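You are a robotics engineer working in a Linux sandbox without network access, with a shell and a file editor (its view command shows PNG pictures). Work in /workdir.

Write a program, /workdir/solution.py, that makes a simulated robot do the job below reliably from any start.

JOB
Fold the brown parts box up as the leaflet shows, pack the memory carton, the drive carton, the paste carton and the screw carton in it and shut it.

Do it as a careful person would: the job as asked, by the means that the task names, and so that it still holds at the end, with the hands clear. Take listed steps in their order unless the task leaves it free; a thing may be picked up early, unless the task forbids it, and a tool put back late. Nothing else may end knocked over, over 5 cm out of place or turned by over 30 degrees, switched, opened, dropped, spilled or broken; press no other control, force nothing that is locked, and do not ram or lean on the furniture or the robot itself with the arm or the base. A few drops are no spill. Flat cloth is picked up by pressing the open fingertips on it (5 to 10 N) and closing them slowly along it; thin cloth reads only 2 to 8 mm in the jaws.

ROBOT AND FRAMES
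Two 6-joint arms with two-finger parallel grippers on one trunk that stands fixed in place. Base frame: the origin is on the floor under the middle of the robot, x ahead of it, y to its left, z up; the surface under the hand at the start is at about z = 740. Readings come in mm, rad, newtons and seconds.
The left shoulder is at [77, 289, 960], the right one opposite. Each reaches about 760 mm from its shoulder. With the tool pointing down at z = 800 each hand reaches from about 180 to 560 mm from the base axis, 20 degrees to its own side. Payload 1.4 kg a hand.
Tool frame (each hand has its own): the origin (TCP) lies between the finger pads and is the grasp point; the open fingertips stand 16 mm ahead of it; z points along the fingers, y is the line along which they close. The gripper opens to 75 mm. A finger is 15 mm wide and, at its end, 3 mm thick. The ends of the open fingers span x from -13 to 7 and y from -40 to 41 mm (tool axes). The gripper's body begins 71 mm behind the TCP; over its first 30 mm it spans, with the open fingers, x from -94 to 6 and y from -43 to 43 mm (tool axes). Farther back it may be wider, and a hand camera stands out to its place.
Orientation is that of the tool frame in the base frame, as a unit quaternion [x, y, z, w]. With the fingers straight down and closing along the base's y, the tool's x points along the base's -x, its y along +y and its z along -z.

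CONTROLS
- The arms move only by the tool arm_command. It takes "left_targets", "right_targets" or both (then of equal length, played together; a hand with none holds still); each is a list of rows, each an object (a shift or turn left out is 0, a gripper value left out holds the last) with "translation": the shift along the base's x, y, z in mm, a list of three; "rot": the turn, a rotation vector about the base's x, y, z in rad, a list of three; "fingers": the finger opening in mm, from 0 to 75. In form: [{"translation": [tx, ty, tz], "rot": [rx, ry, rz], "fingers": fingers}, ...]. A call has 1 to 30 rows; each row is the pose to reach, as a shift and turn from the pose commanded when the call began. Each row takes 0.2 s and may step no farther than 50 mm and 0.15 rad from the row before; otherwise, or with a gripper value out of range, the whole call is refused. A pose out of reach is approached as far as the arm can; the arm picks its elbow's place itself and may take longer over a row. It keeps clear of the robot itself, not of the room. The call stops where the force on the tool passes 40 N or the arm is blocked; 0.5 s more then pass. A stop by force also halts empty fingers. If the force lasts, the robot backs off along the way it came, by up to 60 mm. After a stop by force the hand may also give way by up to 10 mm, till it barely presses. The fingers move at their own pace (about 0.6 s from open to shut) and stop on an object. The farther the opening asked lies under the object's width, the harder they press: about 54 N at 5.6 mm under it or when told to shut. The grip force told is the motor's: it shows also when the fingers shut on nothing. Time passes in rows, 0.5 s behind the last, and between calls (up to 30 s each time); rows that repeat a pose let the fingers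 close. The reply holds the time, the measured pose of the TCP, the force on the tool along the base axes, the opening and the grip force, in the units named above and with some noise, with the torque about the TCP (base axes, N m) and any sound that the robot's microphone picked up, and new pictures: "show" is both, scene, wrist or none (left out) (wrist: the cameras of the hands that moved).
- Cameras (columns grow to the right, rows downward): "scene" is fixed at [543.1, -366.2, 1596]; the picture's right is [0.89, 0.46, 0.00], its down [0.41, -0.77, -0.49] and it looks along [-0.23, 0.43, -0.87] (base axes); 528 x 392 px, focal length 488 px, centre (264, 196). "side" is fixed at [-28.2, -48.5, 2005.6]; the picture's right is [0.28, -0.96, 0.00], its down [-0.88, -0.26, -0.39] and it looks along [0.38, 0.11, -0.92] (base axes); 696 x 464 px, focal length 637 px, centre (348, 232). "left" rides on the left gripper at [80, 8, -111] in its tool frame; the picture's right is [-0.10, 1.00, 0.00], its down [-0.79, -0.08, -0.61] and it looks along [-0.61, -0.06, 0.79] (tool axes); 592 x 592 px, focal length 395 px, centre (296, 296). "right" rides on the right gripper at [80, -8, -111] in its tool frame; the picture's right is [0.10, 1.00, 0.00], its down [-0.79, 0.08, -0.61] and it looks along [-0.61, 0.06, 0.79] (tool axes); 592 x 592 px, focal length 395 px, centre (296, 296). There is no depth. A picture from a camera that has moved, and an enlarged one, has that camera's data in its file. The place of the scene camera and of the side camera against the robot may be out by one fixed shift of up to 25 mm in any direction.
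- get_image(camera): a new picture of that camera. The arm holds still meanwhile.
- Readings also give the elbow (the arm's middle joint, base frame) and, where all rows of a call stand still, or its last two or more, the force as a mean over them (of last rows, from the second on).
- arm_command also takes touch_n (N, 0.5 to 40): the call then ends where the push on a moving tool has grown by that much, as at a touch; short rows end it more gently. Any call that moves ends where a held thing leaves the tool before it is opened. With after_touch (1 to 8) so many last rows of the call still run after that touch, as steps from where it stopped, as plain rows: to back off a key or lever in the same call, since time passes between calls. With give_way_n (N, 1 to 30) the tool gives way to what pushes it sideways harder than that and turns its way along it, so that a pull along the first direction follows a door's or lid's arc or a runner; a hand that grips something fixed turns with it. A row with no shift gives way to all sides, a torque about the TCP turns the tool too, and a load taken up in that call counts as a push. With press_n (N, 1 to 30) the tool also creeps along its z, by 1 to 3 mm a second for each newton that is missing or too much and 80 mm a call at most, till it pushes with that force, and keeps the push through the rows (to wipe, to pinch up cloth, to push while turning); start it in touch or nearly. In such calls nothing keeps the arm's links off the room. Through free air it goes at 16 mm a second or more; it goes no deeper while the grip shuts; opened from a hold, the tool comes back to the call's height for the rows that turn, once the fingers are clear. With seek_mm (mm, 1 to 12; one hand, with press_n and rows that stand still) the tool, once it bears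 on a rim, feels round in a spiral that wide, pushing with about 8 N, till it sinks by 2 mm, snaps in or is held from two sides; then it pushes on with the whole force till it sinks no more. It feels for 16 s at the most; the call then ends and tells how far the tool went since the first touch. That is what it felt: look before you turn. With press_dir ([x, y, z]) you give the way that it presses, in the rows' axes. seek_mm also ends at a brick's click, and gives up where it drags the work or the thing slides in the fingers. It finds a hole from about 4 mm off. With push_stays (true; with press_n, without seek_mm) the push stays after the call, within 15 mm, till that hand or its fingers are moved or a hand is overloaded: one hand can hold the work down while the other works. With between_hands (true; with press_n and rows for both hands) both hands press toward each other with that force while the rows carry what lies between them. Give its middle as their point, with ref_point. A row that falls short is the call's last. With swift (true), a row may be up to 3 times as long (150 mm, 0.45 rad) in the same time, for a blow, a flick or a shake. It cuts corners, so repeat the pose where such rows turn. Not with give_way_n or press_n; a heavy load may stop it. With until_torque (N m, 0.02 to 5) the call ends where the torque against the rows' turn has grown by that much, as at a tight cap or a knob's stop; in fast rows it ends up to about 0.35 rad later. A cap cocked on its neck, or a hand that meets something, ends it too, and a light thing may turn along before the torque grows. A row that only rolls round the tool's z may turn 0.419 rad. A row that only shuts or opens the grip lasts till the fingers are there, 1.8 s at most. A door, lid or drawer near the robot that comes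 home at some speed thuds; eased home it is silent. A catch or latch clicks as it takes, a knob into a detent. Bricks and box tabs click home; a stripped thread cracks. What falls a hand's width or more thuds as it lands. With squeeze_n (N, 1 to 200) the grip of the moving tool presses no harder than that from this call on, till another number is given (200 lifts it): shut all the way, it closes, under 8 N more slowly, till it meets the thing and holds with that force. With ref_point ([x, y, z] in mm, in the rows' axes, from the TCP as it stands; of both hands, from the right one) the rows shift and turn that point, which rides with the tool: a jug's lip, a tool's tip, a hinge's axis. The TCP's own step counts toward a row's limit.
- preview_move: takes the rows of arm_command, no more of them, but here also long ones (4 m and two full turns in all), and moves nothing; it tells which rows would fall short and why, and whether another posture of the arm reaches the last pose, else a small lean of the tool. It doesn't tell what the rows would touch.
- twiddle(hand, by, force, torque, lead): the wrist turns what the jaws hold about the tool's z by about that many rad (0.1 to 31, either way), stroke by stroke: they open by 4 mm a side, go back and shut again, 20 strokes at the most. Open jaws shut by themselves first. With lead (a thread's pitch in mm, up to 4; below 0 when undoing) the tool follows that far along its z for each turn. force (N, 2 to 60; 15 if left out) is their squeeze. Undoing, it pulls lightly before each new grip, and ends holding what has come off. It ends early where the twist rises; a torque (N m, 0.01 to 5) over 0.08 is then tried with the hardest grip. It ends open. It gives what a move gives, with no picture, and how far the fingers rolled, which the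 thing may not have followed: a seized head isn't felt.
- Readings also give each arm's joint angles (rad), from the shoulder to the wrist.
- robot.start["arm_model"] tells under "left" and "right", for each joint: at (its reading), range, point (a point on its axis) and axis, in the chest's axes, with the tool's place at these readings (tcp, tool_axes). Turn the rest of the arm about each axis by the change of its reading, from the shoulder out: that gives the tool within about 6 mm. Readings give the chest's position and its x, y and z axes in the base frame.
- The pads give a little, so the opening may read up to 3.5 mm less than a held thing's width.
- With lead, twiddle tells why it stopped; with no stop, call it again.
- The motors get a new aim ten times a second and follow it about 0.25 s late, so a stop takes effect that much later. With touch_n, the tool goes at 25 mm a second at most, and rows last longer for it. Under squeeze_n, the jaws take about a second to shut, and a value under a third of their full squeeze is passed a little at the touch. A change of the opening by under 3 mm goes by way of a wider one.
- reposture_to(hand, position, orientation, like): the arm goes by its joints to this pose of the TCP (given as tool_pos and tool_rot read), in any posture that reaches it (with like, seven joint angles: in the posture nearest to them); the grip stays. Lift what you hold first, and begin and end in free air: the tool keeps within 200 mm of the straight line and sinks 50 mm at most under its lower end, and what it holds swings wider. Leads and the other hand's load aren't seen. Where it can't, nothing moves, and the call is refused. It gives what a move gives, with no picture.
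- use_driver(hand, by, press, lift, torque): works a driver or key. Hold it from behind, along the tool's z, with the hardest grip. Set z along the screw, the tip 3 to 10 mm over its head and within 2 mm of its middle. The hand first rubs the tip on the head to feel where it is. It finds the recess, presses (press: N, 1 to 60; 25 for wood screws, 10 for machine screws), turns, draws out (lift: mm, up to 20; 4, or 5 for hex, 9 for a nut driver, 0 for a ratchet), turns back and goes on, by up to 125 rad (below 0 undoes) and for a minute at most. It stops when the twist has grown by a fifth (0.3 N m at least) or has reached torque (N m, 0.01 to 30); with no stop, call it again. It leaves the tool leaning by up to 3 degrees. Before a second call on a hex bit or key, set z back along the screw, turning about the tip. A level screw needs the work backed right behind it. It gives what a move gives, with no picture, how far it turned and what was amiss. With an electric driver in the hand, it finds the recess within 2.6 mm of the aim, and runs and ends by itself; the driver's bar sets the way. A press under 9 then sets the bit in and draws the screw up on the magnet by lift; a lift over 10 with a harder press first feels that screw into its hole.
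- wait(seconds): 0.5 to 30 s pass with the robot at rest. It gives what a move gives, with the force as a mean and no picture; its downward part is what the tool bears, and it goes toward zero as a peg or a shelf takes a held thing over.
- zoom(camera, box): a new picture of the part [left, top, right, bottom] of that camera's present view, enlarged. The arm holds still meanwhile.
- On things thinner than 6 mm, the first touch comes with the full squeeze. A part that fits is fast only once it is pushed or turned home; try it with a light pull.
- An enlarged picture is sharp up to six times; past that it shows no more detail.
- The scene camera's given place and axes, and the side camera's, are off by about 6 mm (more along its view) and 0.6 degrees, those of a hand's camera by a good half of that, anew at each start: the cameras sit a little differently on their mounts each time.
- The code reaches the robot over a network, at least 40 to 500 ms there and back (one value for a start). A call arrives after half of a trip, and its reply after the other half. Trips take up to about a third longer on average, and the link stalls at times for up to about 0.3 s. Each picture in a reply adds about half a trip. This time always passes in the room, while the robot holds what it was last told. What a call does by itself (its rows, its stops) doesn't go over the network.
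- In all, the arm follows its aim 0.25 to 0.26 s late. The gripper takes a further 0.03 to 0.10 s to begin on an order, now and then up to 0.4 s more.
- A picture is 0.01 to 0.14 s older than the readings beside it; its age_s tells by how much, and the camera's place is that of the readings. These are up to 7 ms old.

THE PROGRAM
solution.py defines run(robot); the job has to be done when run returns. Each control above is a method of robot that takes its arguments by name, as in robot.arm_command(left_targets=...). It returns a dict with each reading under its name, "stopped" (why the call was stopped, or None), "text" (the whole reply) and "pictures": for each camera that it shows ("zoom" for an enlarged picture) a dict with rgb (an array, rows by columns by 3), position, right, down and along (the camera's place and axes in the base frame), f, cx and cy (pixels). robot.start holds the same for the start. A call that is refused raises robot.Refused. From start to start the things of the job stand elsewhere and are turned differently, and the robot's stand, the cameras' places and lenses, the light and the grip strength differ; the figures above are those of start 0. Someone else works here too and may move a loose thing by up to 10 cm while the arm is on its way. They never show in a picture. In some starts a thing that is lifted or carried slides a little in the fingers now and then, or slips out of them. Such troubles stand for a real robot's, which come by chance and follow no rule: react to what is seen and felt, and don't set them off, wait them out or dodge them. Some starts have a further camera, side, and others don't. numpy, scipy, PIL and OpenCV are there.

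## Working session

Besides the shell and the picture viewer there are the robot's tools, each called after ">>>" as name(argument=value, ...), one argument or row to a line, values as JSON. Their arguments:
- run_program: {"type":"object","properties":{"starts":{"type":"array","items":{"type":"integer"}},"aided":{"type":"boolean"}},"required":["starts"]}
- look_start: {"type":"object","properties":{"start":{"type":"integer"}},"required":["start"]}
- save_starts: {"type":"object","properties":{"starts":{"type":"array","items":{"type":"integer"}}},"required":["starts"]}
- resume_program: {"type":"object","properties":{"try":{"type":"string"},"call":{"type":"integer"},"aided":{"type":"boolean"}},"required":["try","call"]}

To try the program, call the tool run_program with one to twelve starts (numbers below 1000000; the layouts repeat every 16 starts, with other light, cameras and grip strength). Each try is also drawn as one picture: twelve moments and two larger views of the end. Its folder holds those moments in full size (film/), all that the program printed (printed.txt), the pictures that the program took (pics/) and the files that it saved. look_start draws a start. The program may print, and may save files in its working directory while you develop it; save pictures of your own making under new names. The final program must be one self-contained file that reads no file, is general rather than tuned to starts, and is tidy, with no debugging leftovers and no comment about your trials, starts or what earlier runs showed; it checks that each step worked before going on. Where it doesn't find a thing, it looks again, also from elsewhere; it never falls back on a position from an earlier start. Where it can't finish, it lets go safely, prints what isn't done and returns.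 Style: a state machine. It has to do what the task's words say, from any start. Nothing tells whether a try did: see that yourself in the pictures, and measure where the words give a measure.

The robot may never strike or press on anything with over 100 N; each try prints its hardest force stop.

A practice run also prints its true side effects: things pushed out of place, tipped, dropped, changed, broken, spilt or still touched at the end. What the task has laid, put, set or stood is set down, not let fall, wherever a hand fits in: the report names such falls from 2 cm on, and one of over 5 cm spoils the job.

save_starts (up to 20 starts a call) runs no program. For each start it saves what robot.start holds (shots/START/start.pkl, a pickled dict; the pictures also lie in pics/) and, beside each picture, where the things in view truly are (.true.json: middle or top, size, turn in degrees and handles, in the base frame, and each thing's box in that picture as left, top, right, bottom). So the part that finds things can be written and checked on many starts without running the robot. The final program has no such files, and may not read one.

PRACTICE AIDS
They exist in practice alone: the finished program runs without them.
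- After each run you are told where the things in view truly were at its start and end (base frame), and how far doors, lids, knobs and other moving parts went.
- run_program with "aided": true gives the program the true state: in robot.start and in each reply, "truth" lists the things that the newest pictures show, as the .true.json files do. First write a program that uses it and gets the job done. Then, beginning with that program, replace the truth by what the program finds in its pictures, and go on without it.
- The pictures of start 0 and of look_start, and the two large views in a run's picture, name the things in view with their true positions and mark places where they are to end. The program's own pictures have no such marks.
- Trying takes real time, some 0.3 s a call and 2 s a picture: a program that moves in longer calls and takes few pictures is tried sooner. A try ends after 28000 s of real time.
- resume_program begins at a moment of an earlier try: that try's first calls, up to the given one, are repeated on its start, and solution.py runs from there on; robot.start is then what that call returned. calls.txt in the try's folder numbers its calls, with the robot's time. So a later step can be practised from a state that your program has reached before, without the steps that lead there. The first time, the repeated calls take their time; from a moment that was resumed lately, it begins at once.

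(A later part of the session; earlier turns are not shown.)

```bash
cd /workdir && cat src/e_fit.py src/f_table.py src/g_eyes.py
```

```text
# ---------------------------------------------------------------- the box in pictures

def rims(spacing=7.0):
    """Points round every panel: (place, direction, outward normal, face normal), and the panel's number."""
    frames, owners = [], []
    for number, (_, _, _, outline) in enumerate(PANELS.values()):
        for a, b in zip(np.array(outline, float), np.roll(np.array(outline, float), -1, 0)):
            count, along = round(np.linalg.norm(b - a) / spacing), unit(b - a)
            for share in (np.arange(count) + 0.5) / max(count, 1):
                frames.append([(*(a + share * (b - a)), CARD / 2, 1), (*along, 0, 0),
                               (along[1], -along[0], 0, 0), (0, 0, 1, 0)])
                owners.append(number)
    return np.array(frames).transpose(0, 2, 1), np.array(owners)


RIMS, RIM_OWNERS = rims()


def dot(a, b):
    return np.einsum("...i,...i->...", a, b)


def contours(panels, eye, left_out):
    """The edges of the folded box that show from a point, all in the box frame: points on them,
    points just beside them, and whether no other card lies behind them."""
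    points, along, outward, face = (panels[RIM_OWNERS, :3] @ RIMS).transpose(2, 0, 1)
    aside = unit(np.cross(along, points - eye))
    aside *= np.sign(dot(aside, outward))[:, None]
    points = points + face * np.sign(dot(aside, face))[:, None] * CARD / 2
    beside = points + 2 * aside
    flat = (np.r_[[eye], beside] - panels[:, None, :3, 3]) @ panels[:, :3, :3]
    origin, target = flat[:, :1], flat[:, 1:]
    share = origin[..., 2] / (origin[..., 2] - target[..., 2] + 1e-9)
    met = panel_at(origin + share[..., None] * (target - origin)) == np.arange(len(panels))[:, None]
    shown = ~(met & ((share < 1) | (np.abs(target[..., 2]) < 5))).any(0)
    shown &= np.array([name not in left_out for name in PANELS])[RIM_OWNERS]
    return points[shown], beside[shown], ~met.any(0)[shown]


class Edges:
    """How well lines in a picture pass for edges of card, at one degree of blur."""

    def __init__(self, view, blur):
        self.view, self.blur = view, blur
        layers = []
        for layer, gain in ((np.log(view.smooth.sum(2) + 30), 3.5), (view.brown.clip(-0.15, 0.25), 9.0)):
            layer = cv2.GaussianBlur(layer, (0, 0), blur) * (gain * math.hypot(blur, 1))
            layers += [cv2.Sobel(layer, cv2.CV_32F, 1, 0), cv2.Sobel(layer, cv2.CV_32F, 0, 1)]
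        self.slopes = np.dstack(layers)

    def rate(self, points, beside, outer):
        """From -1 to 1 for each world point; 0 where it is out of sight. Outer ones show against the table."""
        view = self.view
        pixels = view.project(points)[0]
        across = unit(view.project(beside)[0] - pixels)
        slopes = view.sample(self.slopes, pixels)
        shade, colour = dot(slopes[..., :2], across), -dot(slopes[..., 2:], across)
        shade = shade ** 2 / (dot(slopes[..., :2], slopes[..., :2]) + 1)
        colour = colour * np.abs(colour) / (dot(slopes[..., 2:], slopes[..., 2:]) + 6)
        inside = view.sample(view.brown, pixels - (2 + self.blur) * across)
        rating = np.where(outer, colour + 0.2 * shade - 0.25, 0.8 * shade - 0.25) - np.interp(inside, (0, 0.1), (0.4, 0))
        return rating * view.sample(view.clear, pixels, cv2.BORDER_CONSTANT)


def shapes(name):
    """The ways in which the creases of a panel may be bent."""
    if name == "front wall":
        return [{name: wall, "wall top": max(0.0, 0.5 * curl - 10), "inner wall": min(curl, 0.5 * curl + 10)}
                for wall in range(0, 91, 3) for curl in range(0, 181, 6) if curl < 40 + 2 * wall]
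    if name == "back wall":
        return [{name: wall, "lid": lid} for wall in range(0, 91, 3) for lid in range(-3, 97, 3) if lid < 25 + wall]
    return [{name: angle} for angle in range(-50 if "ear" in name else 0, 131, 2)]


class BoxFit:
    """Fits the box's place and creases to some views. Each view may differ a little about the place."""

    def __init__(self, box, table, views):
        self.box, self.table, self.views = box, table, views
        self.coarse, self.fine = ([Edges(view, blur) for view in views] for blur in (2.5, 0.8))
        self.places = [box.place.copy() for _ in views]
        self.angles = dict(box.angles)
        self.unknown = set()  # panels that are left out for now

    def outlines(self, angles):
        panels = np.array(list(panel_poses(angles).values()))
        outlines = []
        for view, place in zip(self.views, self.places):
            lying = on_table(*place)
            points, beside, outer = contours(panels, apply(inverse(lying), view.pose[:3, 3]), self.unknown)
            outlines.append((points, beside, outer & self.table.lies_behind(view, apply(lying, points))))
        return outlines

    @staticmethod
    def rate(edges, outline, places):
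        """The ratings of an outline's points, for each of some places."""
        poses = np.array([on_table(*place)[:3].T for place in places])
        points, beside = (part @ poses[:, :3] + poses[:, 3:] for part in outline[:2])
        return edges.rate(points, beside, outline[2])

    def shift(self, reach, swing):
        """Try all places within a reach and a turn."""
        span = np.arange(-reach, reach + 1, 5)
        places = np.mean(self.places, 0) + block(span, span, np.arange(-swing, swing + 1, 2))
        outlines = [[part[outline[2]][::2] for part in outline] for outline in self.outlines(self.angles)]
        scores = [sum(self.rate(edges, outline, some).sum(1) for edges, outline in zip(self.coarse, outlines))
                  for some in np.array_split(places, len(places) // 2000 + 1)]
        self.places = [places[np.concatenate(scores).argmax()]] * len(self.views)

    def settle(self):
        """Let each view find its own best place nearby."""
        middle = np.mean(self.places, 0)
        for index, outline in enumerate(self.outlines(self.angles)):
            for size in (1.6, 1.6, 0.8, 0.4, 0.2):
                places = self.places[index] + size * block((-1, 0, 1), (-1, 0, 1), (-0.4, 0, 0.4))
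                strays = (((places - middle) * (1, 1, 3)) ** 2).sum(1)
                self.places[index] = places[(self.rate(self.fine[index], outline, places).sum(1) - strays / 3).argmax()]

    def bend(self, changes, maps):
        """Take the best of some changes of the creases. What doesn't show is taken to be as expected."""
        def score(angles):
            surprise = np.interp([abs(angle - self.box.angles[name]) for name, angle in angles.items()],
                                 (0, 12, 90), (0, 2.4, 7)).sum()
            return sum(self.rate(edges, outline, [place]).sum()
                       for edges, outline, place in zip(maps, self.outlines(angles), self.places)) - surprise

        self.angles = max(({**self.angles, **change} for change in [{}] + changes), key=score)

    def polish(self, steps):
        self.settle()
        follower = {"front wall": "inner wall", "wall top": "inner wall", "back wall": "lid"}
        for name in filter(self.box.loose.__contains__, PANELS):
            changes = [{name: self.angles[name] + sign * step} for step in steps for sign in (-1, 1)]
            if follower.get(name) in self.box.loose:
                total = self.angles[name] + self.angles[follower[name]]
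                changes += [{**change, follower[name]: total - change[name] - (change[name] - self.angles[name]) / 2}
                            for change in changes]
            self.bend([change for change in changes if min(change.values()) > -2 or "ear" in name], self.fine)

    def agreement(self):
        """For each view, the sum of the outline's ratings and how many of its points are in sight."""
        ratings = [self.rate(edges, outline, [place])[0][outline[2]]
                   for edges, outline, place in zip(self.fine, self.outlines(self.angles), self.places)]
        return np.array([(rating.sum(), np.count_nonzero(rating)) for rating in ratings])

    @property
    def quality(self):
        total, count = self.agreement().sum(0)
        return total / max(count, 40)

    @property
    def place(self):
        return np.average(self.places, 0, self.agreement()[:, 0].clip(1e-3) ** 2)

    def still_holds(self, index, view):
        """Whether a later view from the same camera shows the edges that one of the views showed."""
        outline, place = self.outlines(self.angles)[index], self.places[index]
        before, now = (self.rate(edges, outline, [place])[0] for edges in (self.fine[index], Edges(view, 0.8)))
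        telling = (before > 0.3) & (now != 0)
        return telling.sum() < 20 or now[telling].mean() > 0.55 * before[telling].mean()

    def run(self, worked, reach=20, swing=8):
        """Fit afresh after some panels were worked on."""
        self.unknown = {other for name in worked for other in borne_by(name)}
        self.shift(reach, swing)
        self.settle()
        self.unknown = set()
        for name in worked:
            self.box.loose.update(shapes(name)[0])
            self.bend(shapes(name), self.coarse if name.endswith("wall") else self.fine)
        self.polish((2, 4, 6, 9, 12))
        self.polish((1, 2, 4))
        return self


# ---------------------------------------------------------------- the cartons and the table

BEARINGS = np.array([level(angle)[:2] for angle in range(0, 360, 10)])


def tint(colour, rgb):
    """How strongly each pixel has a colour, from about 0 to 0.3."""
    # Card in deep shadow is as orange as the paste carton, only darker.
    red, green, blue = cv2.split(rgb / (rgb.sum(2, keepdims=True) + 30).clip(220 * (colour == "orange")))
    return {"green": green - np.maximum(red, blue), "blue": blue - (red + green) / 2 - 0.02,
            "orange": np.minimum(red - green, 2 * (green - blue)) - 0.03, "white": rgb.min(2) / 1000}[colour]


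def fit_block(hull, eye, size):
    """Fit a block that rests on the table to its outline, as cast on the table from the eye.
    Returns the misfit and the block's x, y and yaw."""
    yaws = np.arange(0, 180, 1.5)
    axes = np.stack([np.c_[cosd(yaws), sind(yaws)], np.c_[-sind(yaws), cosd(yaws)]], 1)
    corners = (vec((1, 1), (-1, 1), (-1, -1), (1, -1)) * size[:2] / 2) @ axes
    scale = (eye[2] - TABLE_Z) / (eye[2] - TABLE_Z - size[2])
    extent = (hull @ BEARINGS.T).max(0)
    top = (scale * corners @ BEARINGS.T).max(1)
    feet = (corners + (eye[:2] - hull.mean(0)) * (1 - 1 / scale)) @ BEARINGS.T
    # A side face may be too dark to show.
    outlines = [top, np.maximum(top, feet.max(1))] + [np.maximum(top, feet[:, [k - 1, k]].max(1)) for k in range(4)]
    miss = extent - np.array(outlines)
    middle = miss @ BEARINGS * 2 / len(BEARINGS)
    miss -= middle @ BEARINGS.T
    misfit = np.hypot(miss.std(2), 0.4 * miss.mean(2))
    best = np.unravel_index(misfit.argmin(), misfit.shape)
    return misfit[best], vec(*(eye[:2] + (middle[best] - eye[:2]) / scale), yaws[best[1]])


class Carton:
    """A carton, its place (x, y, yaw) if known, and its slot in the box frame."""

    def __init__(self, name, colour, size, slot):
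        self.name, self.colour, self.slot = name, colour, slot
        self.size = vec(*size)  # length, width and height as it rests
        self.rests = [self.size[order] for order in ([0, 1, 2], [0, 2, 1], [1, 2, 0])]
        self.place = None
        self.former = []  # the places from which it has been moved
        self.stowed = None  # its pose in the box frame, while it lies in the box

    @property
    def pose(self):
        return on_table(*self.place)

    def corners(self, where):
        return apply(where, block((-0.5, 0.5), (-0.5, 0.5), (0, 1)) * self.size)

    def is_packed(self):
        """Whether it lies in the box, clear of where the lid, its wings and its flap come down."""
        if self.stowed is None:
            return False
        u, v, z = self.corners(self.stowed).T
        return bool(np.abs(u).max() < 78 and -57 < v.min() and v.max() < 70 and z.max() < 44)

    def note_box(self, box):
        self.stowed = inverse(box.pose) @ self.pose if self.place is not None and box.has(self.place) else None

    def follow_box(self, box):
        if self.stowed is not None:
            where = box.pose @ self.stowed
            self.place = vec(*where[:2, 3], heading(where[:, 0]))

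    def gaps(self, points):
        beyond = np.abs(apply(inverse(self.pose), points) - Z * self.size / 2) - self.size / 2
        return np.linalg.norm(beyond.clip(0), axis=-1)

    def footprints(self, places):
        """Points all over the carton's waist, for each of some places."""
        waist = block(np.linspace(-0.5, 0.5, 7), (-0.5, 0, 0.5), (0.5,)) * self.size
        x, y, yaw = np.array(places).T[..., None]
        return np.stack([x + waist[:, 0] * cosd(yaw) - waist[:, 1] * sind(yaw),
                         y + waist[:, 0] * sind(yaw) + waist[:, 1] * cosd(yaw), 0 * x + waist[:, 2] + TABLE_Z], -1)

    def sightings(self, view, centre, reach, cell=1.0):
        """The patches of a view that may be this carton, as (misfit, place, size)."""
        span = np.arange(-reach, reach, cell)
        rgb, seen = view.from_above(view.smooth, centre[0] + span, centre[1] + span, TABLE_Z)
        strength, square = tint(self.colour, rgb), np.ones((3, 3), np.uint8)
        seen[[0, -1]] = seen[:, [0, -1]] = False
        for least in np.geomspace(0.03, 0.24, 20):
            patches = cv2.morphologyEx(((strength > least) & seen).astype(np.uint8), cv2.MORPH_CLOSE, square)
            for contour in cv2.findContours(patches, cv2.RETR_LIST, cv2.CHAIN_APPROX_SIMPLE)[0]:
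                hull = cv2.convexHull(contour)
                if not 900 < cv2.contourArea(hull) * cell ** 2 < min(7000, 1.7 * cv2.contourArea(contour) * cell ** 2):
                    continue
                inside = cv2.fillConvexPoly(np.zeros_like(patches), hull, 1)
                ring = cv2.dilate(inside, square, iterations=4) > cv2.dilate(inside, square)
                own, around = np.percentile(strength[inside > 0], 70), np.median(strength[ring])
                if not seen[ring].all() or own < max(1.22 * around, 0.08 * (self.colour != "white")):
                    continue
                for doubt, size in zip((0, 0.5, 0.8), self.rests):
                    misfit, place = fit_block(centre[:2] + span[hull[:, 0]], view.pose[:3, 3], size)
                    yield misfit + doubt, place, size

    def find(self, views, centre, reach):
        """Look for the carton within reach of a point. Its place is None if it isn't there."""
        found = [sighting for view in views for sighting in self.sightings(view, centre, reach)]
        self.misfit, self.place, self.size = min(found + [(1.6, None, self.size)], key=lambda sighting: sighting[0])
        return self.place is not None


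class Table:
    """Where the table top is bare, but for the box and the cartons, and where its front edge is."""

    CELL = 4.0
    XS, YS = np.arange(160, 880, CELL), np.arange(-420, 300, CELL)
    # Only the nearest row of things in the table's front part is taken to be low.
    LOW, ROW, FRONT_PART = 30.0, 105.0, 285.0

    def __init__(self):
        self.edge = 0.0
        self.bare = np.zeros((len(self.YS), len(self.XS)), np.uint8)
        self.distances = None

    def cells(self, points):
        return (points[..., :2] - (self.XS[0], self.YS[0])) / self.CELL

    def chart(self, views, known):
        """Take in some views. Known things, each given by its corners, count as bare table."""
        steps = np.zeros(len(self.XS) - 4)
        for view in views:
            layers, seen = view.from_above(np.dstack([view.brown, view.smooth.sum(2)]), self.XS, self.YS, TABLE_Z)
            brown, light = cv2.split(cv2.medianBlur(layers[..., [0, 1, 1]].copy(), 3))[:2]
            grey = seen & (brown < 0.12)
            grey &= np.abs(brown - np.percentile(brown[grey], 35)) < 0.02
            brown, light = brown - np.median(brown[grey]), light / np.median(light[grey])
            # Shadows are warmer than the lit table.
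            bare = seen & (brown > -0.04) & (brown < np.interp(light, (0.5, 0.95), (0.11, 0.03))) & (light < 1.35)
            steps += (bare[:, 4:] & (seen & ~bare)[:, :-4]).sum(0) - (bare[:, :-4] & seen[:, 4:]).sum(0)
            self.bare |= bare
            for corners in known:
                if view.shows(corners).any():
                    shade = self.cells(view.on_level(view.project(corners)[0], TABLE_Z))
                    cv2.fillConvexPoly(self.bare, cv2.convexHull(np.round(shade).astype(np.int32)), 1)
        self.edge = self.edge or self.XS[2 + np.convolve(steps, (1, 2, 2, 2, 1), "same")[:70].argmax()]
        free = cv2.morphologyEx(self.bare, cv2.MORPH_CLOSE, np.ones((5, 5), np.uint8)) * (self.XS > self.edge)
        free = cv2.morphologyEx(free, cv2.MORPH_OPEN, np.ones((7, 7), np.uint8))
        front = (self.XS > self.edge) & (self.XS < self.edge + self.FRONT_PART)
        nearest = self.YS[((1 - free[:, front]).sum(1) * self.CELL > 70) & (self.YS < -80)].max(initial=self.YS[0])
        low = (self.XS < self.edge + self.FRONT_PART) & (self.YS > nearest - self.ROW)[:, None]
        self.distances = self.CELL * np.dstack([cv2.distanceTransform(room, cv2.DIST_L2, 5).clip(0, 100)
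                                                for room in (free, free | low)])

    def distances_at(self, points):
        """How far the ground under some points is from any other thing, and from any tall one."""
        return np.moveaxis(View.sample(self.distances, self.cells(points)), -1, 0)

    def gaps(self, points):
        to_any, to_tall = self.distances_at(points)
        return np.minimum(to_tall, np.hypot(to_any, (points[..., 2] - TABLE_Z - self.LOW).clip(0)))

    def lies_behind(self, view, points):
        behind = view.on_level(view.project(points)[0], TABLE_Z)
        return (behind[:, 0] > self.edge + 3) & (behind[:, 1] < 450)


# ---------------------------------------------------------------- looking

def view_pose(target, toward, tilt, distance):
    """A tool pose whose camera sees a point, clear of the fingers, along a heading and tilt."""
    sight = level(toward) * sind(tilt) - Z * cosd(tilt)
    return tip_at(target - distance * sight, attitude(toward, tilt - 20, toward), (80, 0, -111))


class Eyes:
    """Finds the arms' errors, and keeps track of the box."""

    # Places over the flat blank, and attitudes, from which each hand looks at it.
    STATIONS = {
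        "left": (((-90, 20, 200), (0, 0, 0)), ((-20, 30, 150), (-70, 0, 0)), ((0, -50, 110), (-20, 25, -60)),
                 ((-40, 60, 150), (50, 0, 0)), ((10, 90, 110), (10, 25, 20)), ((0, -40, 70), (-60, 10, 180)),
                 ((-70, -40, 70), (-80, 15, -90))),
        "right": (((-70, -100, 150), (30, 15, 60)), ((0, -130, 110), (90, 15, 90)), ((-30, -60, 110), (0, 30, 70)),
                  ((20, -60, 120), (60, 35, 50)), ((-20, -140, 80), (70, 15, 20)), ((30, -110, 80), (140, 25, 70))),
    }
    LOOKOUTS = {"left": view_pose(vec(415, 160, TABLE_Z), -42, 37, 420),
                "right": view_pose(vec(415, 130, TABLE_Z), 68, 52, 500)}

    SURVEY = ((400, -220), (400, -50), (590, -30), (610, -210))  # together, views of these show all cartons

    def __init__(self, rig, box, table, cartons):
        self.rig, self.box, self.table, self.cartons = rig, box, table, cartons
        # For the lookouts and the scene camera, the true pose relative to the supposed one.
        self.fixes = {side: np.eye(4) for side in HANDS}
        self.fit = None  # of the last look

    def is_retired(self, side):
        return np.abs(self.rig.arms[side].aim - self.LOOKOUTS[side]).max() < 3

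    def retire(self, side):
        """Bring a hand to its lookout, which is out of the other hand's way."""
        if not self.is_retired(side):
            self.rig.travel(side, self.LOOKOUTS[side], 0, self.box.clearance(side))
        if self.rig.arms[side].unsure:
            self.rig.settle(side)

    def calibrate(self, count):
        """Look at the flat blank from that many stations a hand, and from the lookouts."""
        rig, box = self.rig, self.box
        sightings, fingers = [], []

        def sight(side, search):
            view, arm = rig.hand_view(side), rig.arms[side]
            guess = match_blank(view, box.place, 70, box.place[2] + np.arange(-10, 11, 2))[1:] if search else box.place
            seen, weight, agreeing = sight_blank(view, on_table(*guess))
            if agreeing > 80:
                sightings.append((side, arm.joints(arm.reading), seen, weight))
            box.place, self.misfits = calibrate(rig.arms, sightings, fingers, box.place)
            return view

        for side, arm in rig.arms.items():
            views = []
            for point, angles in self.STATIONS[side][:count]:
                station = box.pose @ tip_at(point, attitude(*angles))
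                if side == "right":
                    station[1, 3] -= max(0.0, box.place[1] - FOLD_Y - 10)
                for share in np.arange(0, 0.7, 0.1):
                    nearer = blend(station, self.LOOKOUTS[side], share)
                    if arm.room(nearer) > 0.03:
                        rig.travel(side, nearer, 75)
                        views.append(sight(side, len(views) < 2))
                        break
            rays = sight_fingers(arm, views)
            if rays is not None:
                fingers.append((side, arm.width, rays))
            self.retire(side)
            sight(side, False)
        self.fix_watchers()
        return len(fingers) == 2 and (self.misfits < 6).sum() > 1.6 * count

    def watch(self, camera):
        """A view of the box from a hand at its lookout, or from the scene camera."""
        rig = self.rig
        view = rig.hand_view(camera) if camera in HANDS else rig.scene_view(apply(self.box.pose, (0, 50, 0)), 420)
        view.pose = view.pose @ self.fixes.get(camera, np.eye(4))
        return view

    def fix_watchers(self):
        """Make the lookouts and the scene camera agree about the flat blank."""
        box, self.fixes = self.box, {side: np.eye(4) for side in HANDS}
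        for camera, shift, swing in (("left", 2, 0.5), ("right", 2, 0.5), ("scene", 15, 0.8)):
            view = self.watch(camera)
            guess = match_blank(view, box.place, 4 * shift, box.place[2] + vec(-2, 0, 2))[1:]
            seen, weight, agreeing = sight_blank(view, on_table(*guess))
            if agreeing > 80 or camera in HANDS:
                sureness, prior = weight.T @ weight, np.diag(np.repeat((shift, swing), 3) ** -2.0)
                gap = six_of(inverse(view.pose) @ box.pose @ inverse(seen))
                self.fixes[camera] = nudge(np.linalg.solve(sureness + prior, sureness @ gap))

    def find_blank(self):
        for side in HANDS[::-1]:
            self.retire(side)
        self.box.place = vec(*match_blank(self.rig.hand_view("left"), (430, 200), 200, range(-45, 46, 3))[1:])

    def look(self, worked=()):
        """Clear the hands away and find the box anew, after some of its panels were worked on."""
        for side in HANDS[::-1]:
            self.retire(side)
        views = [self.watch(camera) for camera in self.fixes]
        fit = BoxFit(self.box, self.table, views).run(worked)
        if fit.quality < 0.65 * (self.fit.quality if self.fit else 0.3):
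            fit = max(fit, BoxFit(self.box, self.table, views).run(worked, 120, 30), key=lambda other: other.quality)
        if fit.quality < 0.15:
            raise Trouble("the box can't be made out")
        self.box.place, self.box.angles, self.fit = fit.place, dict(fit.angles), fit
        for carton in self.cartons:
            carton.follow_box(self.box)

    def confirm_box(self, side):
        """Make sure, with a hand that has stayed at its lookout, that the box is where it was last seen."""
        if self.is_retired(side) and not self.fit.still_holds(HANDS.index(side), self.watch(side)):
            raise Trouble("the box has been moved")

    def view_of(self, place, beyond=0):
        """Look down at a place on the table with the right hand, as steeply as it can."""
        arm, target = self.rig.arms["right"], vec(*place[:2], TABLE_Z)
        toward = heading(target - arm.base)
        stations = (view_pose(target + beyond * level(toward), toward, tilt, 380) for tilt in range(22, 70, 2))
        station = next((station for station in stations if arm.room(station) > 0.1), self.LOOKOUTS["right"])
        self.rig.travel("right", station, 0, self.box.clearance("right"))
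        return self.rig.hand_view("right")

    def spot(self, carton, place, view=None):
        """Look for a carton near a place: in a view, if one is given, and then from above."""
        view, more = view or self.view_of(place, 30), view is not None
        view.pose = pose(-CARD * Z * self.box.has(place)) @ view.pose
        found = carton.find([view], place, 130)
        carton.note_box(self.box)
        return found or more and self.spot(carton, place)

    def survey(self, places):
        """Look at some places for the cartons that aren't packed, and for free room."""
        views = [self.view_of(place) for place in places]
        for carton in self.cartons:
            if not carton.is_packed():
                carton.find(views, vec(510, -80), 310)
                carton.note_box(self.box)
        known = [carton.corners(carton.pose) for carton in self.cartons if carton.place is not None]
        self.table.chart(views, known + [apply(self.box.pose, corners) for corners in self.box.corners().values()])

    def find_lost_cartons(self):
        """If any carton's place is unknown, look for it, and again from other places."""
        for aside in ((0, 0), (-50, -60), (45, 70), None):
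            lost = [carton.name for carton in self.cartons if carton.place is None]
            if lost and aside is None:
                raise Trouble(f"the {' and the '.join(lost)} can't be seen")
            if lost:
                self.survey([*np.add(self.SURVEY, aside), self.box.place[:2].clip(None, (450, 80))])
```

```bash
cd /workdir && cat src/h_fold.py
```

```text
# ---------------------------------------------------------------- folding

# How a panel is bent on the table: a point on its crease, the crease's length, the heading and distance of its edge,
# the lean of the folding hand, where the other hand holds down, and the angle, force and seconds
# of the last press. Card springs back by about two fifths, so it is bent far past upright.
Crease = namedtuple("Crease", "point length outward width lean hold angle force seconds")
CREASES = {
    "left side": Crease((-86.7, 32), 136, 180, 48.8, 30, (30, -50), 148, 19, 7),
    "right side": Crease((86.7, 42), 136, 0, 48.8, -30, (-30, -50), 146, 17, 7),
    "front wall": Crease((0, -71.5), 172, -90, 101.0, -28, (0, 52), 70, 1, 3),
    "wall top": Crease((-17, -123.0), 165, -90, 49.7, *[None] * 5),
    "left lid wing": Crease((-81.5, 210), 118, 180, 41.0, 25, (10, 148), 163, 7, 6),
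    "right lid wing": Crease((81.5, 212), 118, 0, 41.0, -28, (-40, 150), 163, 7, 6),
    "lid flap": Crease((0, 253), 153, 90, 41.0, 0, (0, 160), 100, 5, 2),
}
FROM_FRONT = attitude(20, 45, 79)
FROM_BACK = attitude(-90, 35, -90)
OVER_FRONT_WALL = astride(-90, -1, -28)
FLAT_FROM_FRONT = attitude(20, 55, 90)
FULL_GRIP = 200
FOLD_Y, PACK_Y = 150.0, 50.0  # there both hands reach the box's front half, or its lid


@lru_cache(maxsize=None)
def gripper_cloud(width):
    """Points along the edges of a gripper's solids."""
    return np.concatenate([np.linspace(solid[i], solid[k], int(np.linalg.norm(solid[i] - solid[k]) / 3) + 2)
                           for solid in gripper_solids(width)
                           for i in range(8) for k in range(i) if i ^ k in (1, 2, 4)])


class Folder:
    """The hand movements that fold and shut the box. Points and forces are in the box frame."""

    def __init__(self, rig, box, eyes):
        self.rig, self.box, self.eyes = rig, box, eyes
        self.tries = 0  # how often the present step has been tried before

    def at(self, point, rot, spot=FINGERTIPS):
        return self.box.pose @ tip_at(point, rot, spot)

    def push(self, side, point, rot, force, spot=FINGERTIPS):
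        return self.rig.arms[side].pushing(self.at(point, rot, spot), self.box.pose[:3, :3] @ force, spot)

    def push_face(self, side, name, angles, point, rot, force, gap=0.0):
        """Shut fingers, their tips near a point, push on the outside of a panel that stands upright."""
        panel = panel_poses(angles)[name]
        cloud = apply(inverse(panel) @ tip_at(point, rot), gripper_cloud(0))
        inward = panel[:3, 2] * (1, 1, 0)
        depth = cloud[on_panel(name, cloud), 2].max()
        return self.push(side, point - inward * (depth + gap), rot, inward * force)

    def reached(self, side, spot=FINGERTIPS):
        return apply(inverse(self.box.pose) @ self.rig.arms[side].actual, spot)

    def travel(self, side, target, opening):
        self.rig.travel(side, target, opening, self.box.clearance(side))

    def approach(self, side, target, opening):
        """Travel to a pose, but make sure that the box is still there before coming down."""
        rise = TABLE_Z + self.box.clearance(side) - apply(target, FINGERTIPS)[2]
        self.travel(side, self.rig.raised(side, target, max(rise, 0.0)), opening)
        self.eyes.confirm_box(OTHER[side])
        self.rig.move({side: [target]})

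    @contextmanager
    def holding(self, side, point, rot, force):
        """One hand holds the card down while the other works."""
        point = vec(*point, CARD)
        self.approach(side, self.at(point + 6 * Z, rot), 0)
        self.rig.move({side: [self.at(point, rot), self.push(side, point, rot, -3 * Z),
                              self.push(side, point - Z, rot, -force * Z)]}, step=10)
        yield
        self.eyes.retire(OTHER[side])
        self.rig.move({side: [self.at(point - Z, rot), self.at(point + 15 * Z, rot)]}, step=12)

    def touch(self, side, point, shift):
        """Set the shut fingertips on the flat blank so that they trail the wrist in a shift; leading,
        they would jam. Returns the pose at which they meet the card."""
        arm, point = self.rig.arms[side], apply(self.box.pose, (*point, 0))

        def merit(tool):
            room = min(arm.room(pose(offset) @ tool) for offset in (20 * Z, 20 * Z + shift + 25 * unit(shift)))
            return 3 * min(room, 0.15) + min(unit(apply(tool, -Arm.HAND) - point) @ unit(shift), 0.03)

        tool = max((tip_at(point, attitude(yaw, lean, yaw)) for lean in (26, 0)
                    for yaw in {"left": (-15, -55, 25), "right": (50, 95, 10)}[side]), key=merit)
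        self.approach(side, pose(14 * Z) @ tool, 0)
        self.rig.move({side: [pose(-Z) @ tool]}, step=5)
        return arm.actual

    def slide(self, goal, points):
        """Slide the blank to a place under the fingertips, set at a point for each hand."""
        rig, box = self.rig, self.box
        ends, forces = {}, {}
        for side, point in points.items():
            shift = apply(on_table(*goal) - box.pose, (*point, 0))
            ends[side] = pose(shift + 4 * unit(shift)) @ self.touch(side, point, shift)
            forces[side] = 2.6 * unit(shift) - 7 * Z
        box.place, aims = vec(*goal), dict(ends)
        for _ in range(2):
            rig.move({side: [rig.arms[side].pushing(aim, forces[side])] for side, aim in aims.items()}, step=10)
            for side, end in ends.items():
                short = apply(end, FINGERTIPS) - apply(rig.arms[side].actual, FINGERTIPS)
                aims[side] = pose(short * (1, 1, 0)) @ aims[side]
        for side in reversed(points):
            rig.lift(side, 15)

    def bring_to_bench(self):
        """One hand shifts the blank and two turn it; a locked front wall gives a handle for both."""
        box = self.box
        if box.locked and box.place[1] < FOLD_Y + 20:
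            self.carry(box.bench)
        elif abs(box.place[2]) < 3 or np.linalg.norm((box.place - box.bench)[:2]) > 30:
            self.slide((*box.bench[:2], box.place[2]), {"left": (0, 30)})
        else:
            front = -152 if box.angles["front wall"] + box.curl < 3 else -30
            self.slide(box.bench, {"left": (0, 175), "right": (0, front)})

    def pry(self, name):
        """Raise a flat panel's edge a little: one finger presses beside its crease while the other
        squeezes its edge, and the hand rolls."""
        rig, arm, crease = self.rig, self.rig.arms["left"], CREASES[name]
        outward, opening = level(crease.outward), crease.width + 9
        # The arm gives way toward its shoulder, so for a panel on the far side the fingers start farther out and down.
        far = max(outward[0], 0)
        point, drop = vec(*crease.point, 0) - (7 - 2 * far) * outward, (1.85, 1.6, 2.1)[self.tries % 3] + 0.4 * far

        def stance(camera):
            rot = astride(crease.outward, camera, 0, np.degrees(2.2 / opening))
            return rot, -np.sign(rot[:, 1] @ outward)

        rot, inner = max(map(stance, (-1, 1)), key=lambda s: arm.room(self.at(point + outward * opening / 2, s[0])))
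        spot = (0, inner * (opening / 2 + 1.5), TIP)
        self.approach("left", self.at(point + 10 * Z, rot, spot), opening)
        rig.move({"left": [self.push("left", point, rot, -force * Z, spot) for force in (0, 0, 10, 23)]}, step=5)
        axis = self.box.pose[:3, :3] @ np.cross(outward, Z)
        for _ in range(3):
            # The outer fingertip has to hang beside the edge without bearing on the table.
            excess = inner * opening * arm.actual[2, 1] - drop
            if abs(excess) > 0.2:
                rig.move({"left": [about(apply(arm.actual, spot), turn(axis, np.degrees(excess / opening))) @ arm.aim]})
        rig.move({"left": [crease.width - 8]}, squeeze_n=14)
        if arm.width > crease.width - 1:
            spot, gripping = (0, inner * (arm.width / 2 + 3), TIP), arm.actual
            rig.move({"left": [arm.pushing(about(apply(gripping, spot), turn(axis, angle)) @ gripping, -25 * Z, spot)
                               for angle in np.linspace(0, 29, 10)[1:]]})
            rig.wait(3)
        rig.move({"left": [opening + 4]}, squeeze_n=FULL_GRIP)
        rig.lift("left", 15)

    def stroke(self, side, name, rot):
        """Bend a panel over with the pad of the outer finger, hold it there and let it back."""
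        rig, crease = self.rig, CREASES[name]
        outward, hinge, opening = level(crease.outward), vec(*crease.point, CARD / 2), 56
        spot = (-5 * np.sign(crease.lean), np.sign(rot[:, 1] @ outward) * opening / 2, TIP)

        begin = self.box.angles[name]

        def arc(angle, force=None, beyond=0.0):
            radial = outward * cosd(angle) + Z * sind(angle)
            onward = Z * cosd(angle) - outward * sind(angle)
            radius = crease.width + beyond - (np.interp(angle, (20, 50, 85), (0, 4, 12)) if begin < 40 else 12)
            if force is None:
                moment = crease.length * (0.6 + angle / 90) * np.interp(angle, (0.8 * begin, 1.7 * begin + 1), (0.2, 1))
                load = onward * moment / crease.width - radial * np.interp(angle, (20, 45, 80), (4.5, 3, 0))
            else:
                load = force * (onward - 0.05 * radial)
            return self.push(side, hinge + radius * radial - onward * CARD / 2, rot, load, spot)

        if begin < 40:
            edge = hinge * (1, 1, 0) + outward * crease.width * cosd(begin)
            self.travel(side, self.at(edge + 7 * outward + 8 * Z, rot, spot), opening)
            rig.move({side: [self.at(edge + 7 * outward, rot, spot),
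                             self.push(side, edge + 7 * outward - 4 * Z, rot, -4 * Z, spot)]}, step=6)
            edge[2] = np.clip(self.reached(side, spot)[2], -6, 4)
            rig.move({side: [self.push(side, edge, rot, -5 * Z - 4.5 * outward, spot)]}, step=8)
            rig.move({side: [self.push(side, edge + 5 * Z, rot, -4.5 * outward, spot)]}, step=2.5)
            begin = 10
        else:
            self.travel(side, arc(begin - 28, 0, 12), opening)
        way = [arc(angle) for angle in np.arange(begin, crease.angle - 8, 10)]
        rig.move({side: way + [arc(crease.angle, crease.force)]}, step=12)
        rig.wait(crease.seconds)
        free = max(0.55 * crease.angle - 15, 15)
        rig.move({side: [arc(crease.angle - 10, 0.3 * crease.force)]
                  + [arc(angle, 0) for angle in np.linspace(crease.angle - 22, free + 5, 4)] + [arc(free, 0, 14)]},
                 step=16)

    def raise_panel(self, name):
        if self.box.angles[name] < 4:
            self.pry(name)
        else:
            with self.holding("right", CREASES[name].hold, FROM_FRONT, 25):
                self.stroke("left", name, astride(CREASES[name].outward, 1, CREASES[name].lean, 6))

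    def fold_ear(self, name):
        """Push an ear round, low down, until it nearly meets its side wall."""
        side, rot, distance = {"left back ear": ("left", attitude(60, 25, -75), 42),
                               "right back ear": ("left", attitude(95, 28, -85), 48),
                               "left front ear": ("right", attitude(-40, 32, 90), 42),
                               "right front ear": ("right", attitude(-60, 25, 60), 48)}[name]
        wall = PANELS[name][0]
        corner = np.sign(PANELS[name][3][0]) * (97.7, 68 + distance)

        def pushing(angle, force=0.0, gap=0.0):
            angles = {wall: 86, name: angle}
            point = apply(panel_poses(angles)[name], (*corner, 0))
            point[2] = np.interp(angle, (40, 90), (11, 21))
            return self.push_face(side, name, angles, point, rot, force, gap)

        hold = ("right", (-30, -50), FROM_FRONT, 22) if side == "left" else ("left", (0, 52), FROM_BACK, 22)
        begin = self.box.angles[name]
        with self.holding(*hold):
            self.travel(side, pushing(max(begin, -20) - 5, 0, 10), 0)
            if begin < 20:
                self.rig.move({side: [pushing(angle, 1) for angle in (0, 15, 35)]}, step=8, rest=8)
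                begin = 20
            self.rig.move({side: [pushing(begin)] + [pushing(angle, 0.8) for angle in np.linspace(begin + 15, 160, 9)]},
                          step=14)
            self.rig.wait(4)
            self.rig.move({side: [pushing(angle) for angle in (135, 110, 85, 60)]}, step=20)
        self.box.angles.update({wall: 80, name: 90})

    def raise_front_wall(self):
        """Crease the front wall, and set the side walls upright so that it can pass over their ears."""
        with self.holding("left", CREASES["front wall"].hold, FROM_BACK, 22):
            if self.box.angles["front wall"] < 18:
                self.stroke("right", "front wall", astride(-90, -1, CREASES["front wall"].lean, 6))
                self.box.angles.update({"front wall": 28, "wall top": 4, "inner wall": 6})
            for name, spot, rot in (("right side", (124.7, -58, 0), attitude(-70, 32, 68)),
                                    ("left side", (-124.7, -50, 0), attitude(105, 20, 20))):
                if self.box.angles[name] < 86:
                    clear, upright = (
                        self.push_face("right", name, {name: angle}, apply(panel_poses({name: angle})[name], spot),
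                                       rot, force, gap) for angle, force, gap in ((76, 0, 8), (93, 1.5 + self.tries / 2, 0)))
                    self.travel("right", clear, 0)
                    self.rig.move({"right": [upright, upright, upright, clear]}, step=5)

    def roll_front_wall(self):
        """Roll the front wall over the ears and pinch it flat, then drive its tabs into the slots."""
        rig, rot, opening = self.rig, OVER_FRONT_WALL, 50
        spot = (3, np.sign(rot[1, 1]) * (opening / 2 + 1.5), TIP)
        push = partial(self.push, "right")

        def rolling(wall, curl, gap=0.0):
            panel = panel_poses({"front wall": wall, "wall top": curl / 2, "inner wall": curl / 2})["inner wall"]
            edge, face, top = apply(panel, ((0, -172.7, 0), (0, -161.5, -gap), (0, -124, CARD / 2)))
            share = np.interp(wall + curl, (70, 110), (0, 1))
            point = (1 - share) * (edge - (0, 4 + gap, 12)) + share * face
            ahead = 0 if gap else np.interp(curl, (0, 50, 90, 140), (1.5, 2, 1, -1))
            moment = np.interp(curl, (0, 48, 180), (24, 155, 303))
            lever = point - top
            down = 0 if curl < 45 else np.clip((moment - ahead * lever[2]) / max(lever[1], 20), 0, 14)
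            return push(point, rot, vec(0, ahead, -down), spot)

        stages = ((30, 8), (45, 15), (60, 22), (75, 32), (84, 45), (86, 55), (87, 70), (87, 85), (88, 100),
                  (88, 115), (89, 135))
        wall, curl = self.box.angles["front wall"], self.box.curl
        with self.holding("left", CREASES["front wall"].hold, FROM_BACK, 22):
            self.travel("right", rolling(wall - 6, curl - 10, 8), opening)
            rig.move({"right": [rolling(max(wall, a), max(curl, b)) for a, b in stages if a > wall or b > curl]
                      + [rolling(*stages[-1])]}, step=11)
            rig.move({"right": [(push((0, -57, 22), rot, vec(0, 1, -5)), 36),
                                (push((0, -62, 12), rot, vec(0, 1, -2)), 24)]}, step=4)
            for width in (19, 16, 13, 10, 7, 0):
                rig.move({"right": [(push((0, max(width, 10) / 2 - 73, 12), rot, Y), width)]}, step=4, rest=2)
            rig.move({"right": [26, 26, self.at((0, -68, 24), rot)]}, step=10)
            self.drive_tabs(0)
        self.box.angles.update(ROLLED)

    def drive_tabs(self, u):
        """Pinch the front wall lightly and wipe its inner side down, so that the tabs click in."""
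        self.rig.move({"right": [0]}, squeeze_n=12)
        self.rig.move({"right": [self.push("right", (u, -68, 14), OVER_FRONT_WALL, -22 * Z)]}, step=3, rest=2)
        self.rig.move({"right": [self.at((u, -68, 16), OVER_FRONT_WALL), 26, 26]}, squeeze_n=FULL_GRIP)

    def lock_tabs(self):
        u = (-35, 20, 0)[self.tries % 3]
        self.approach("right", self.at((u, -66, 24), OVER_FRONT_WALL), 34)
        self.rig.move({"right": [self.at((u, -68, 12), OVER_FRONT_WALL), 0, 0, 26, 26,
                                 self.at((u, -68, 24), OVER_FRONT_WALL)]}, step=6)
        self.drive_tabs(u)

    def carry(self, goal):
        """Slide the box to a place by its locked front wall."""
        grip = tip_at((0, -68, 24), astride(-90, -1, -22))
        self.approach("right", self.box.pose @ grip, 30)
        self.rig.move({"right": [0]}, squeeze_n=30)
        places = np.linspace(self.box.place, goal, 8)[1:]
        self.box.place = vec(*goal)
        self.rig.move({"right": [on_table(*place) @ grip for place in places]}, step=15, swing=5)
        self.rig.move({"right": [30, 30]}, squeeze_n=FULL_GRIP)
        self.rig.lift("right", 45)

    def lift_by_wing(self):
        """Pinch the lid's left wing and pull lid and back wall up by it."""
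        rig = self.rig

        def pulling(angle, lean, force, tension):
            wing = panel_poses({"back wall": angle, "left lid wing": 97})["left lid wing"]
            point = apply(wing, (-101.5, 208, CARD / 2))
            radial = unit((point - (0, 71.5, 0)) * (0, 1, 1))
            return self.push("left", point, turn(wing[:3, 1], 7) @ attitude(-90, lean, 90),
                             force * np.cross(X, radial) + tension * radial, (0, 0, 10))

        self.travel("left", pulling(self.box.angles["back wall"], -15, 0, 0), 28)
        rig.move({"left": [0]}, squeeze_n=12)
        rig.move({"left": [pulling(12 + 14 * k, 4 * k - 12, 1 + k / 4, 2) for k in range(5)]}, step=14)
        rig.wait(3)
        rig.move({"left": [pulling(52, 0, 1, 0), pulling(35, -5, 0, 0)]}, step=14)
        rig.move({"left": [28, 28, rig.arms["left"].aim @ pose(-45 * Z)]}, squeeze_n=FULL_GRIP)

    def raise_back_wall(self):
        """Bring the back wall upright and hold it there, pushing on the lid from behind."""
        def pushing(wall, lid, distance, lean, force):
            panel = panel_poses({"back wall": wall, "lid": lid})["lid"]
            return self.push("left", apply(panel, (0, 121 + distance, -2)), attitude(-10, lean, -85),
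                             panel[:3, 2] * force)

        with self.holding("right", (-22, -12), attitude(0, 29, 100), 20):
            if self.box.angles["back wall"] < 18:
                self.lift_by_wing()
                return
            self.travel("left", self.at((0, 256, 62), attitude(-10, 22, -85)), 0)
            self.rig.move({"left": [pushing(*stage) for stage in (
                (19, 0, 112, 33, 0), (30, 3, 113, 40, 0.5), (42, 14, 114, 45, 1), (56, 25, 116, 45, 1.5),
                (70, 31, 118, 45, 1.5), (82, 36, 119, 45, 1.8), (92, 40, 120, 45, 2))]}, step=15)
            self.rig.wait(5)
            self.box.angles.update({"back wall": 48, "lid": 20})
            self.rig.move({"left": [pushing(75, 32, 118, 45, 0), pushing(55, 22, 116, 45, 0), pushing(40, 14, 116, 40, 0),
                                    self.at((0, 225, 120), attitude(-10, 20, -85))]}, step=15)

    def straddling(self, wall, lid, lean, force, backing=0.0, distance=68):
        """The open left hand: one fingertip presses on the lid, the other backs the back wall."""
        panel = panel_poses({"back wall": wall, "lid": lid})["lid"]
        target = self.push("left", apply(panel, (0, 121 + distance, 0)), attitude(0, lean, -90),
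                           panel[:3, 2] * force, (0, -38.5, TIP))
        return self.rig.arms["left"].pushing(target, -backing * self.box.pose[:3, 1], (0, 37.5, 8))

    def lower_lid(self):
        """Swing the lid over till its wings are in, with the right hand as a stop for the box."""
        def stop(force, gap=0.0):
            return self.push("right", (0, -75 - gap, 42), FLAT_FROM_FRONT, force * Y)

        self.approach("right", stop(0, 8), 0)
        self.travel("left", self.at((0, 225, 120), attitude(0, 20, -90)), 0)
        stages = ((30, 14, 50, 0, 0, 62), (48, 20, 52, 0.5, 0, 63), (66, 30, 52, 1.3, 0, 66), (80, 38, 50, 2),
                  (90, 44, 48, 2.5), (90, 54, 43, 2.7), (90, 65, 31, 3))
        self.rig.move({"left": [(self.straddling(*stage), 75) for stage in stages],
                       "right": [stop(force) for force in (0, 0.8, 1.3, 1.7, 1.8, 1.2, 0.3)] + [stop(0, 30)]}, step=12)

    def tuck_flap(self):
        """Bend the flap in with the right hand while both hands bring the lid down."""
        def bending(lid, flap, force, gap=0.0):
            panel = panel_poses({"back wall": 90, "lid": lid, "lid flap": flap})["lid flap"]
            load = panel[:3, 2] * force
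            return (self.straddling(90, lid, 96 - lid, 2, load[1] - 0.7),
                    self.push("right", apply(panel, (0, 280, -2 - gap)), FLAT_FROM_FRONT, load))

        self.rig.move({"right": [self.at((0, -105, 100), FLAT_FROM_FRONT), bending(65, 55, 0, 6)[1]]})
        for stages in (((65, 60, 1), (66, 80, 4), (67, 106, 7)), ((72, 105, 6.5), (77, 103, 5.5), (80, 98, 3), (81, 95, 0))):
            self.rig.move(dict(zip(HANDS, zip(*(bending(*stage) for stage in stages)))), step=8)
        self.rig.move({"right": [self.at((0, -85, 80), FLAT_FROM_FRONT)]})

    def press_lid(self):
        rot = attitude(20, 35, 90)
        self.rig.move({"right": [self.at((0, -85, 100), rot), self.at((0, -45, 95), rot)]})
        self.rig.move({"right": [self.push("right", (0, -45, 53), rot, -4 * Z)]}, step=6)
        self.rig.lift("left", 40)
        self.rig.wait(10)
        self.rig.lift("right", 40)

    def shut(self):
        self.lower_lid()
        self.tuck_flap()
        self.press_lid()
```

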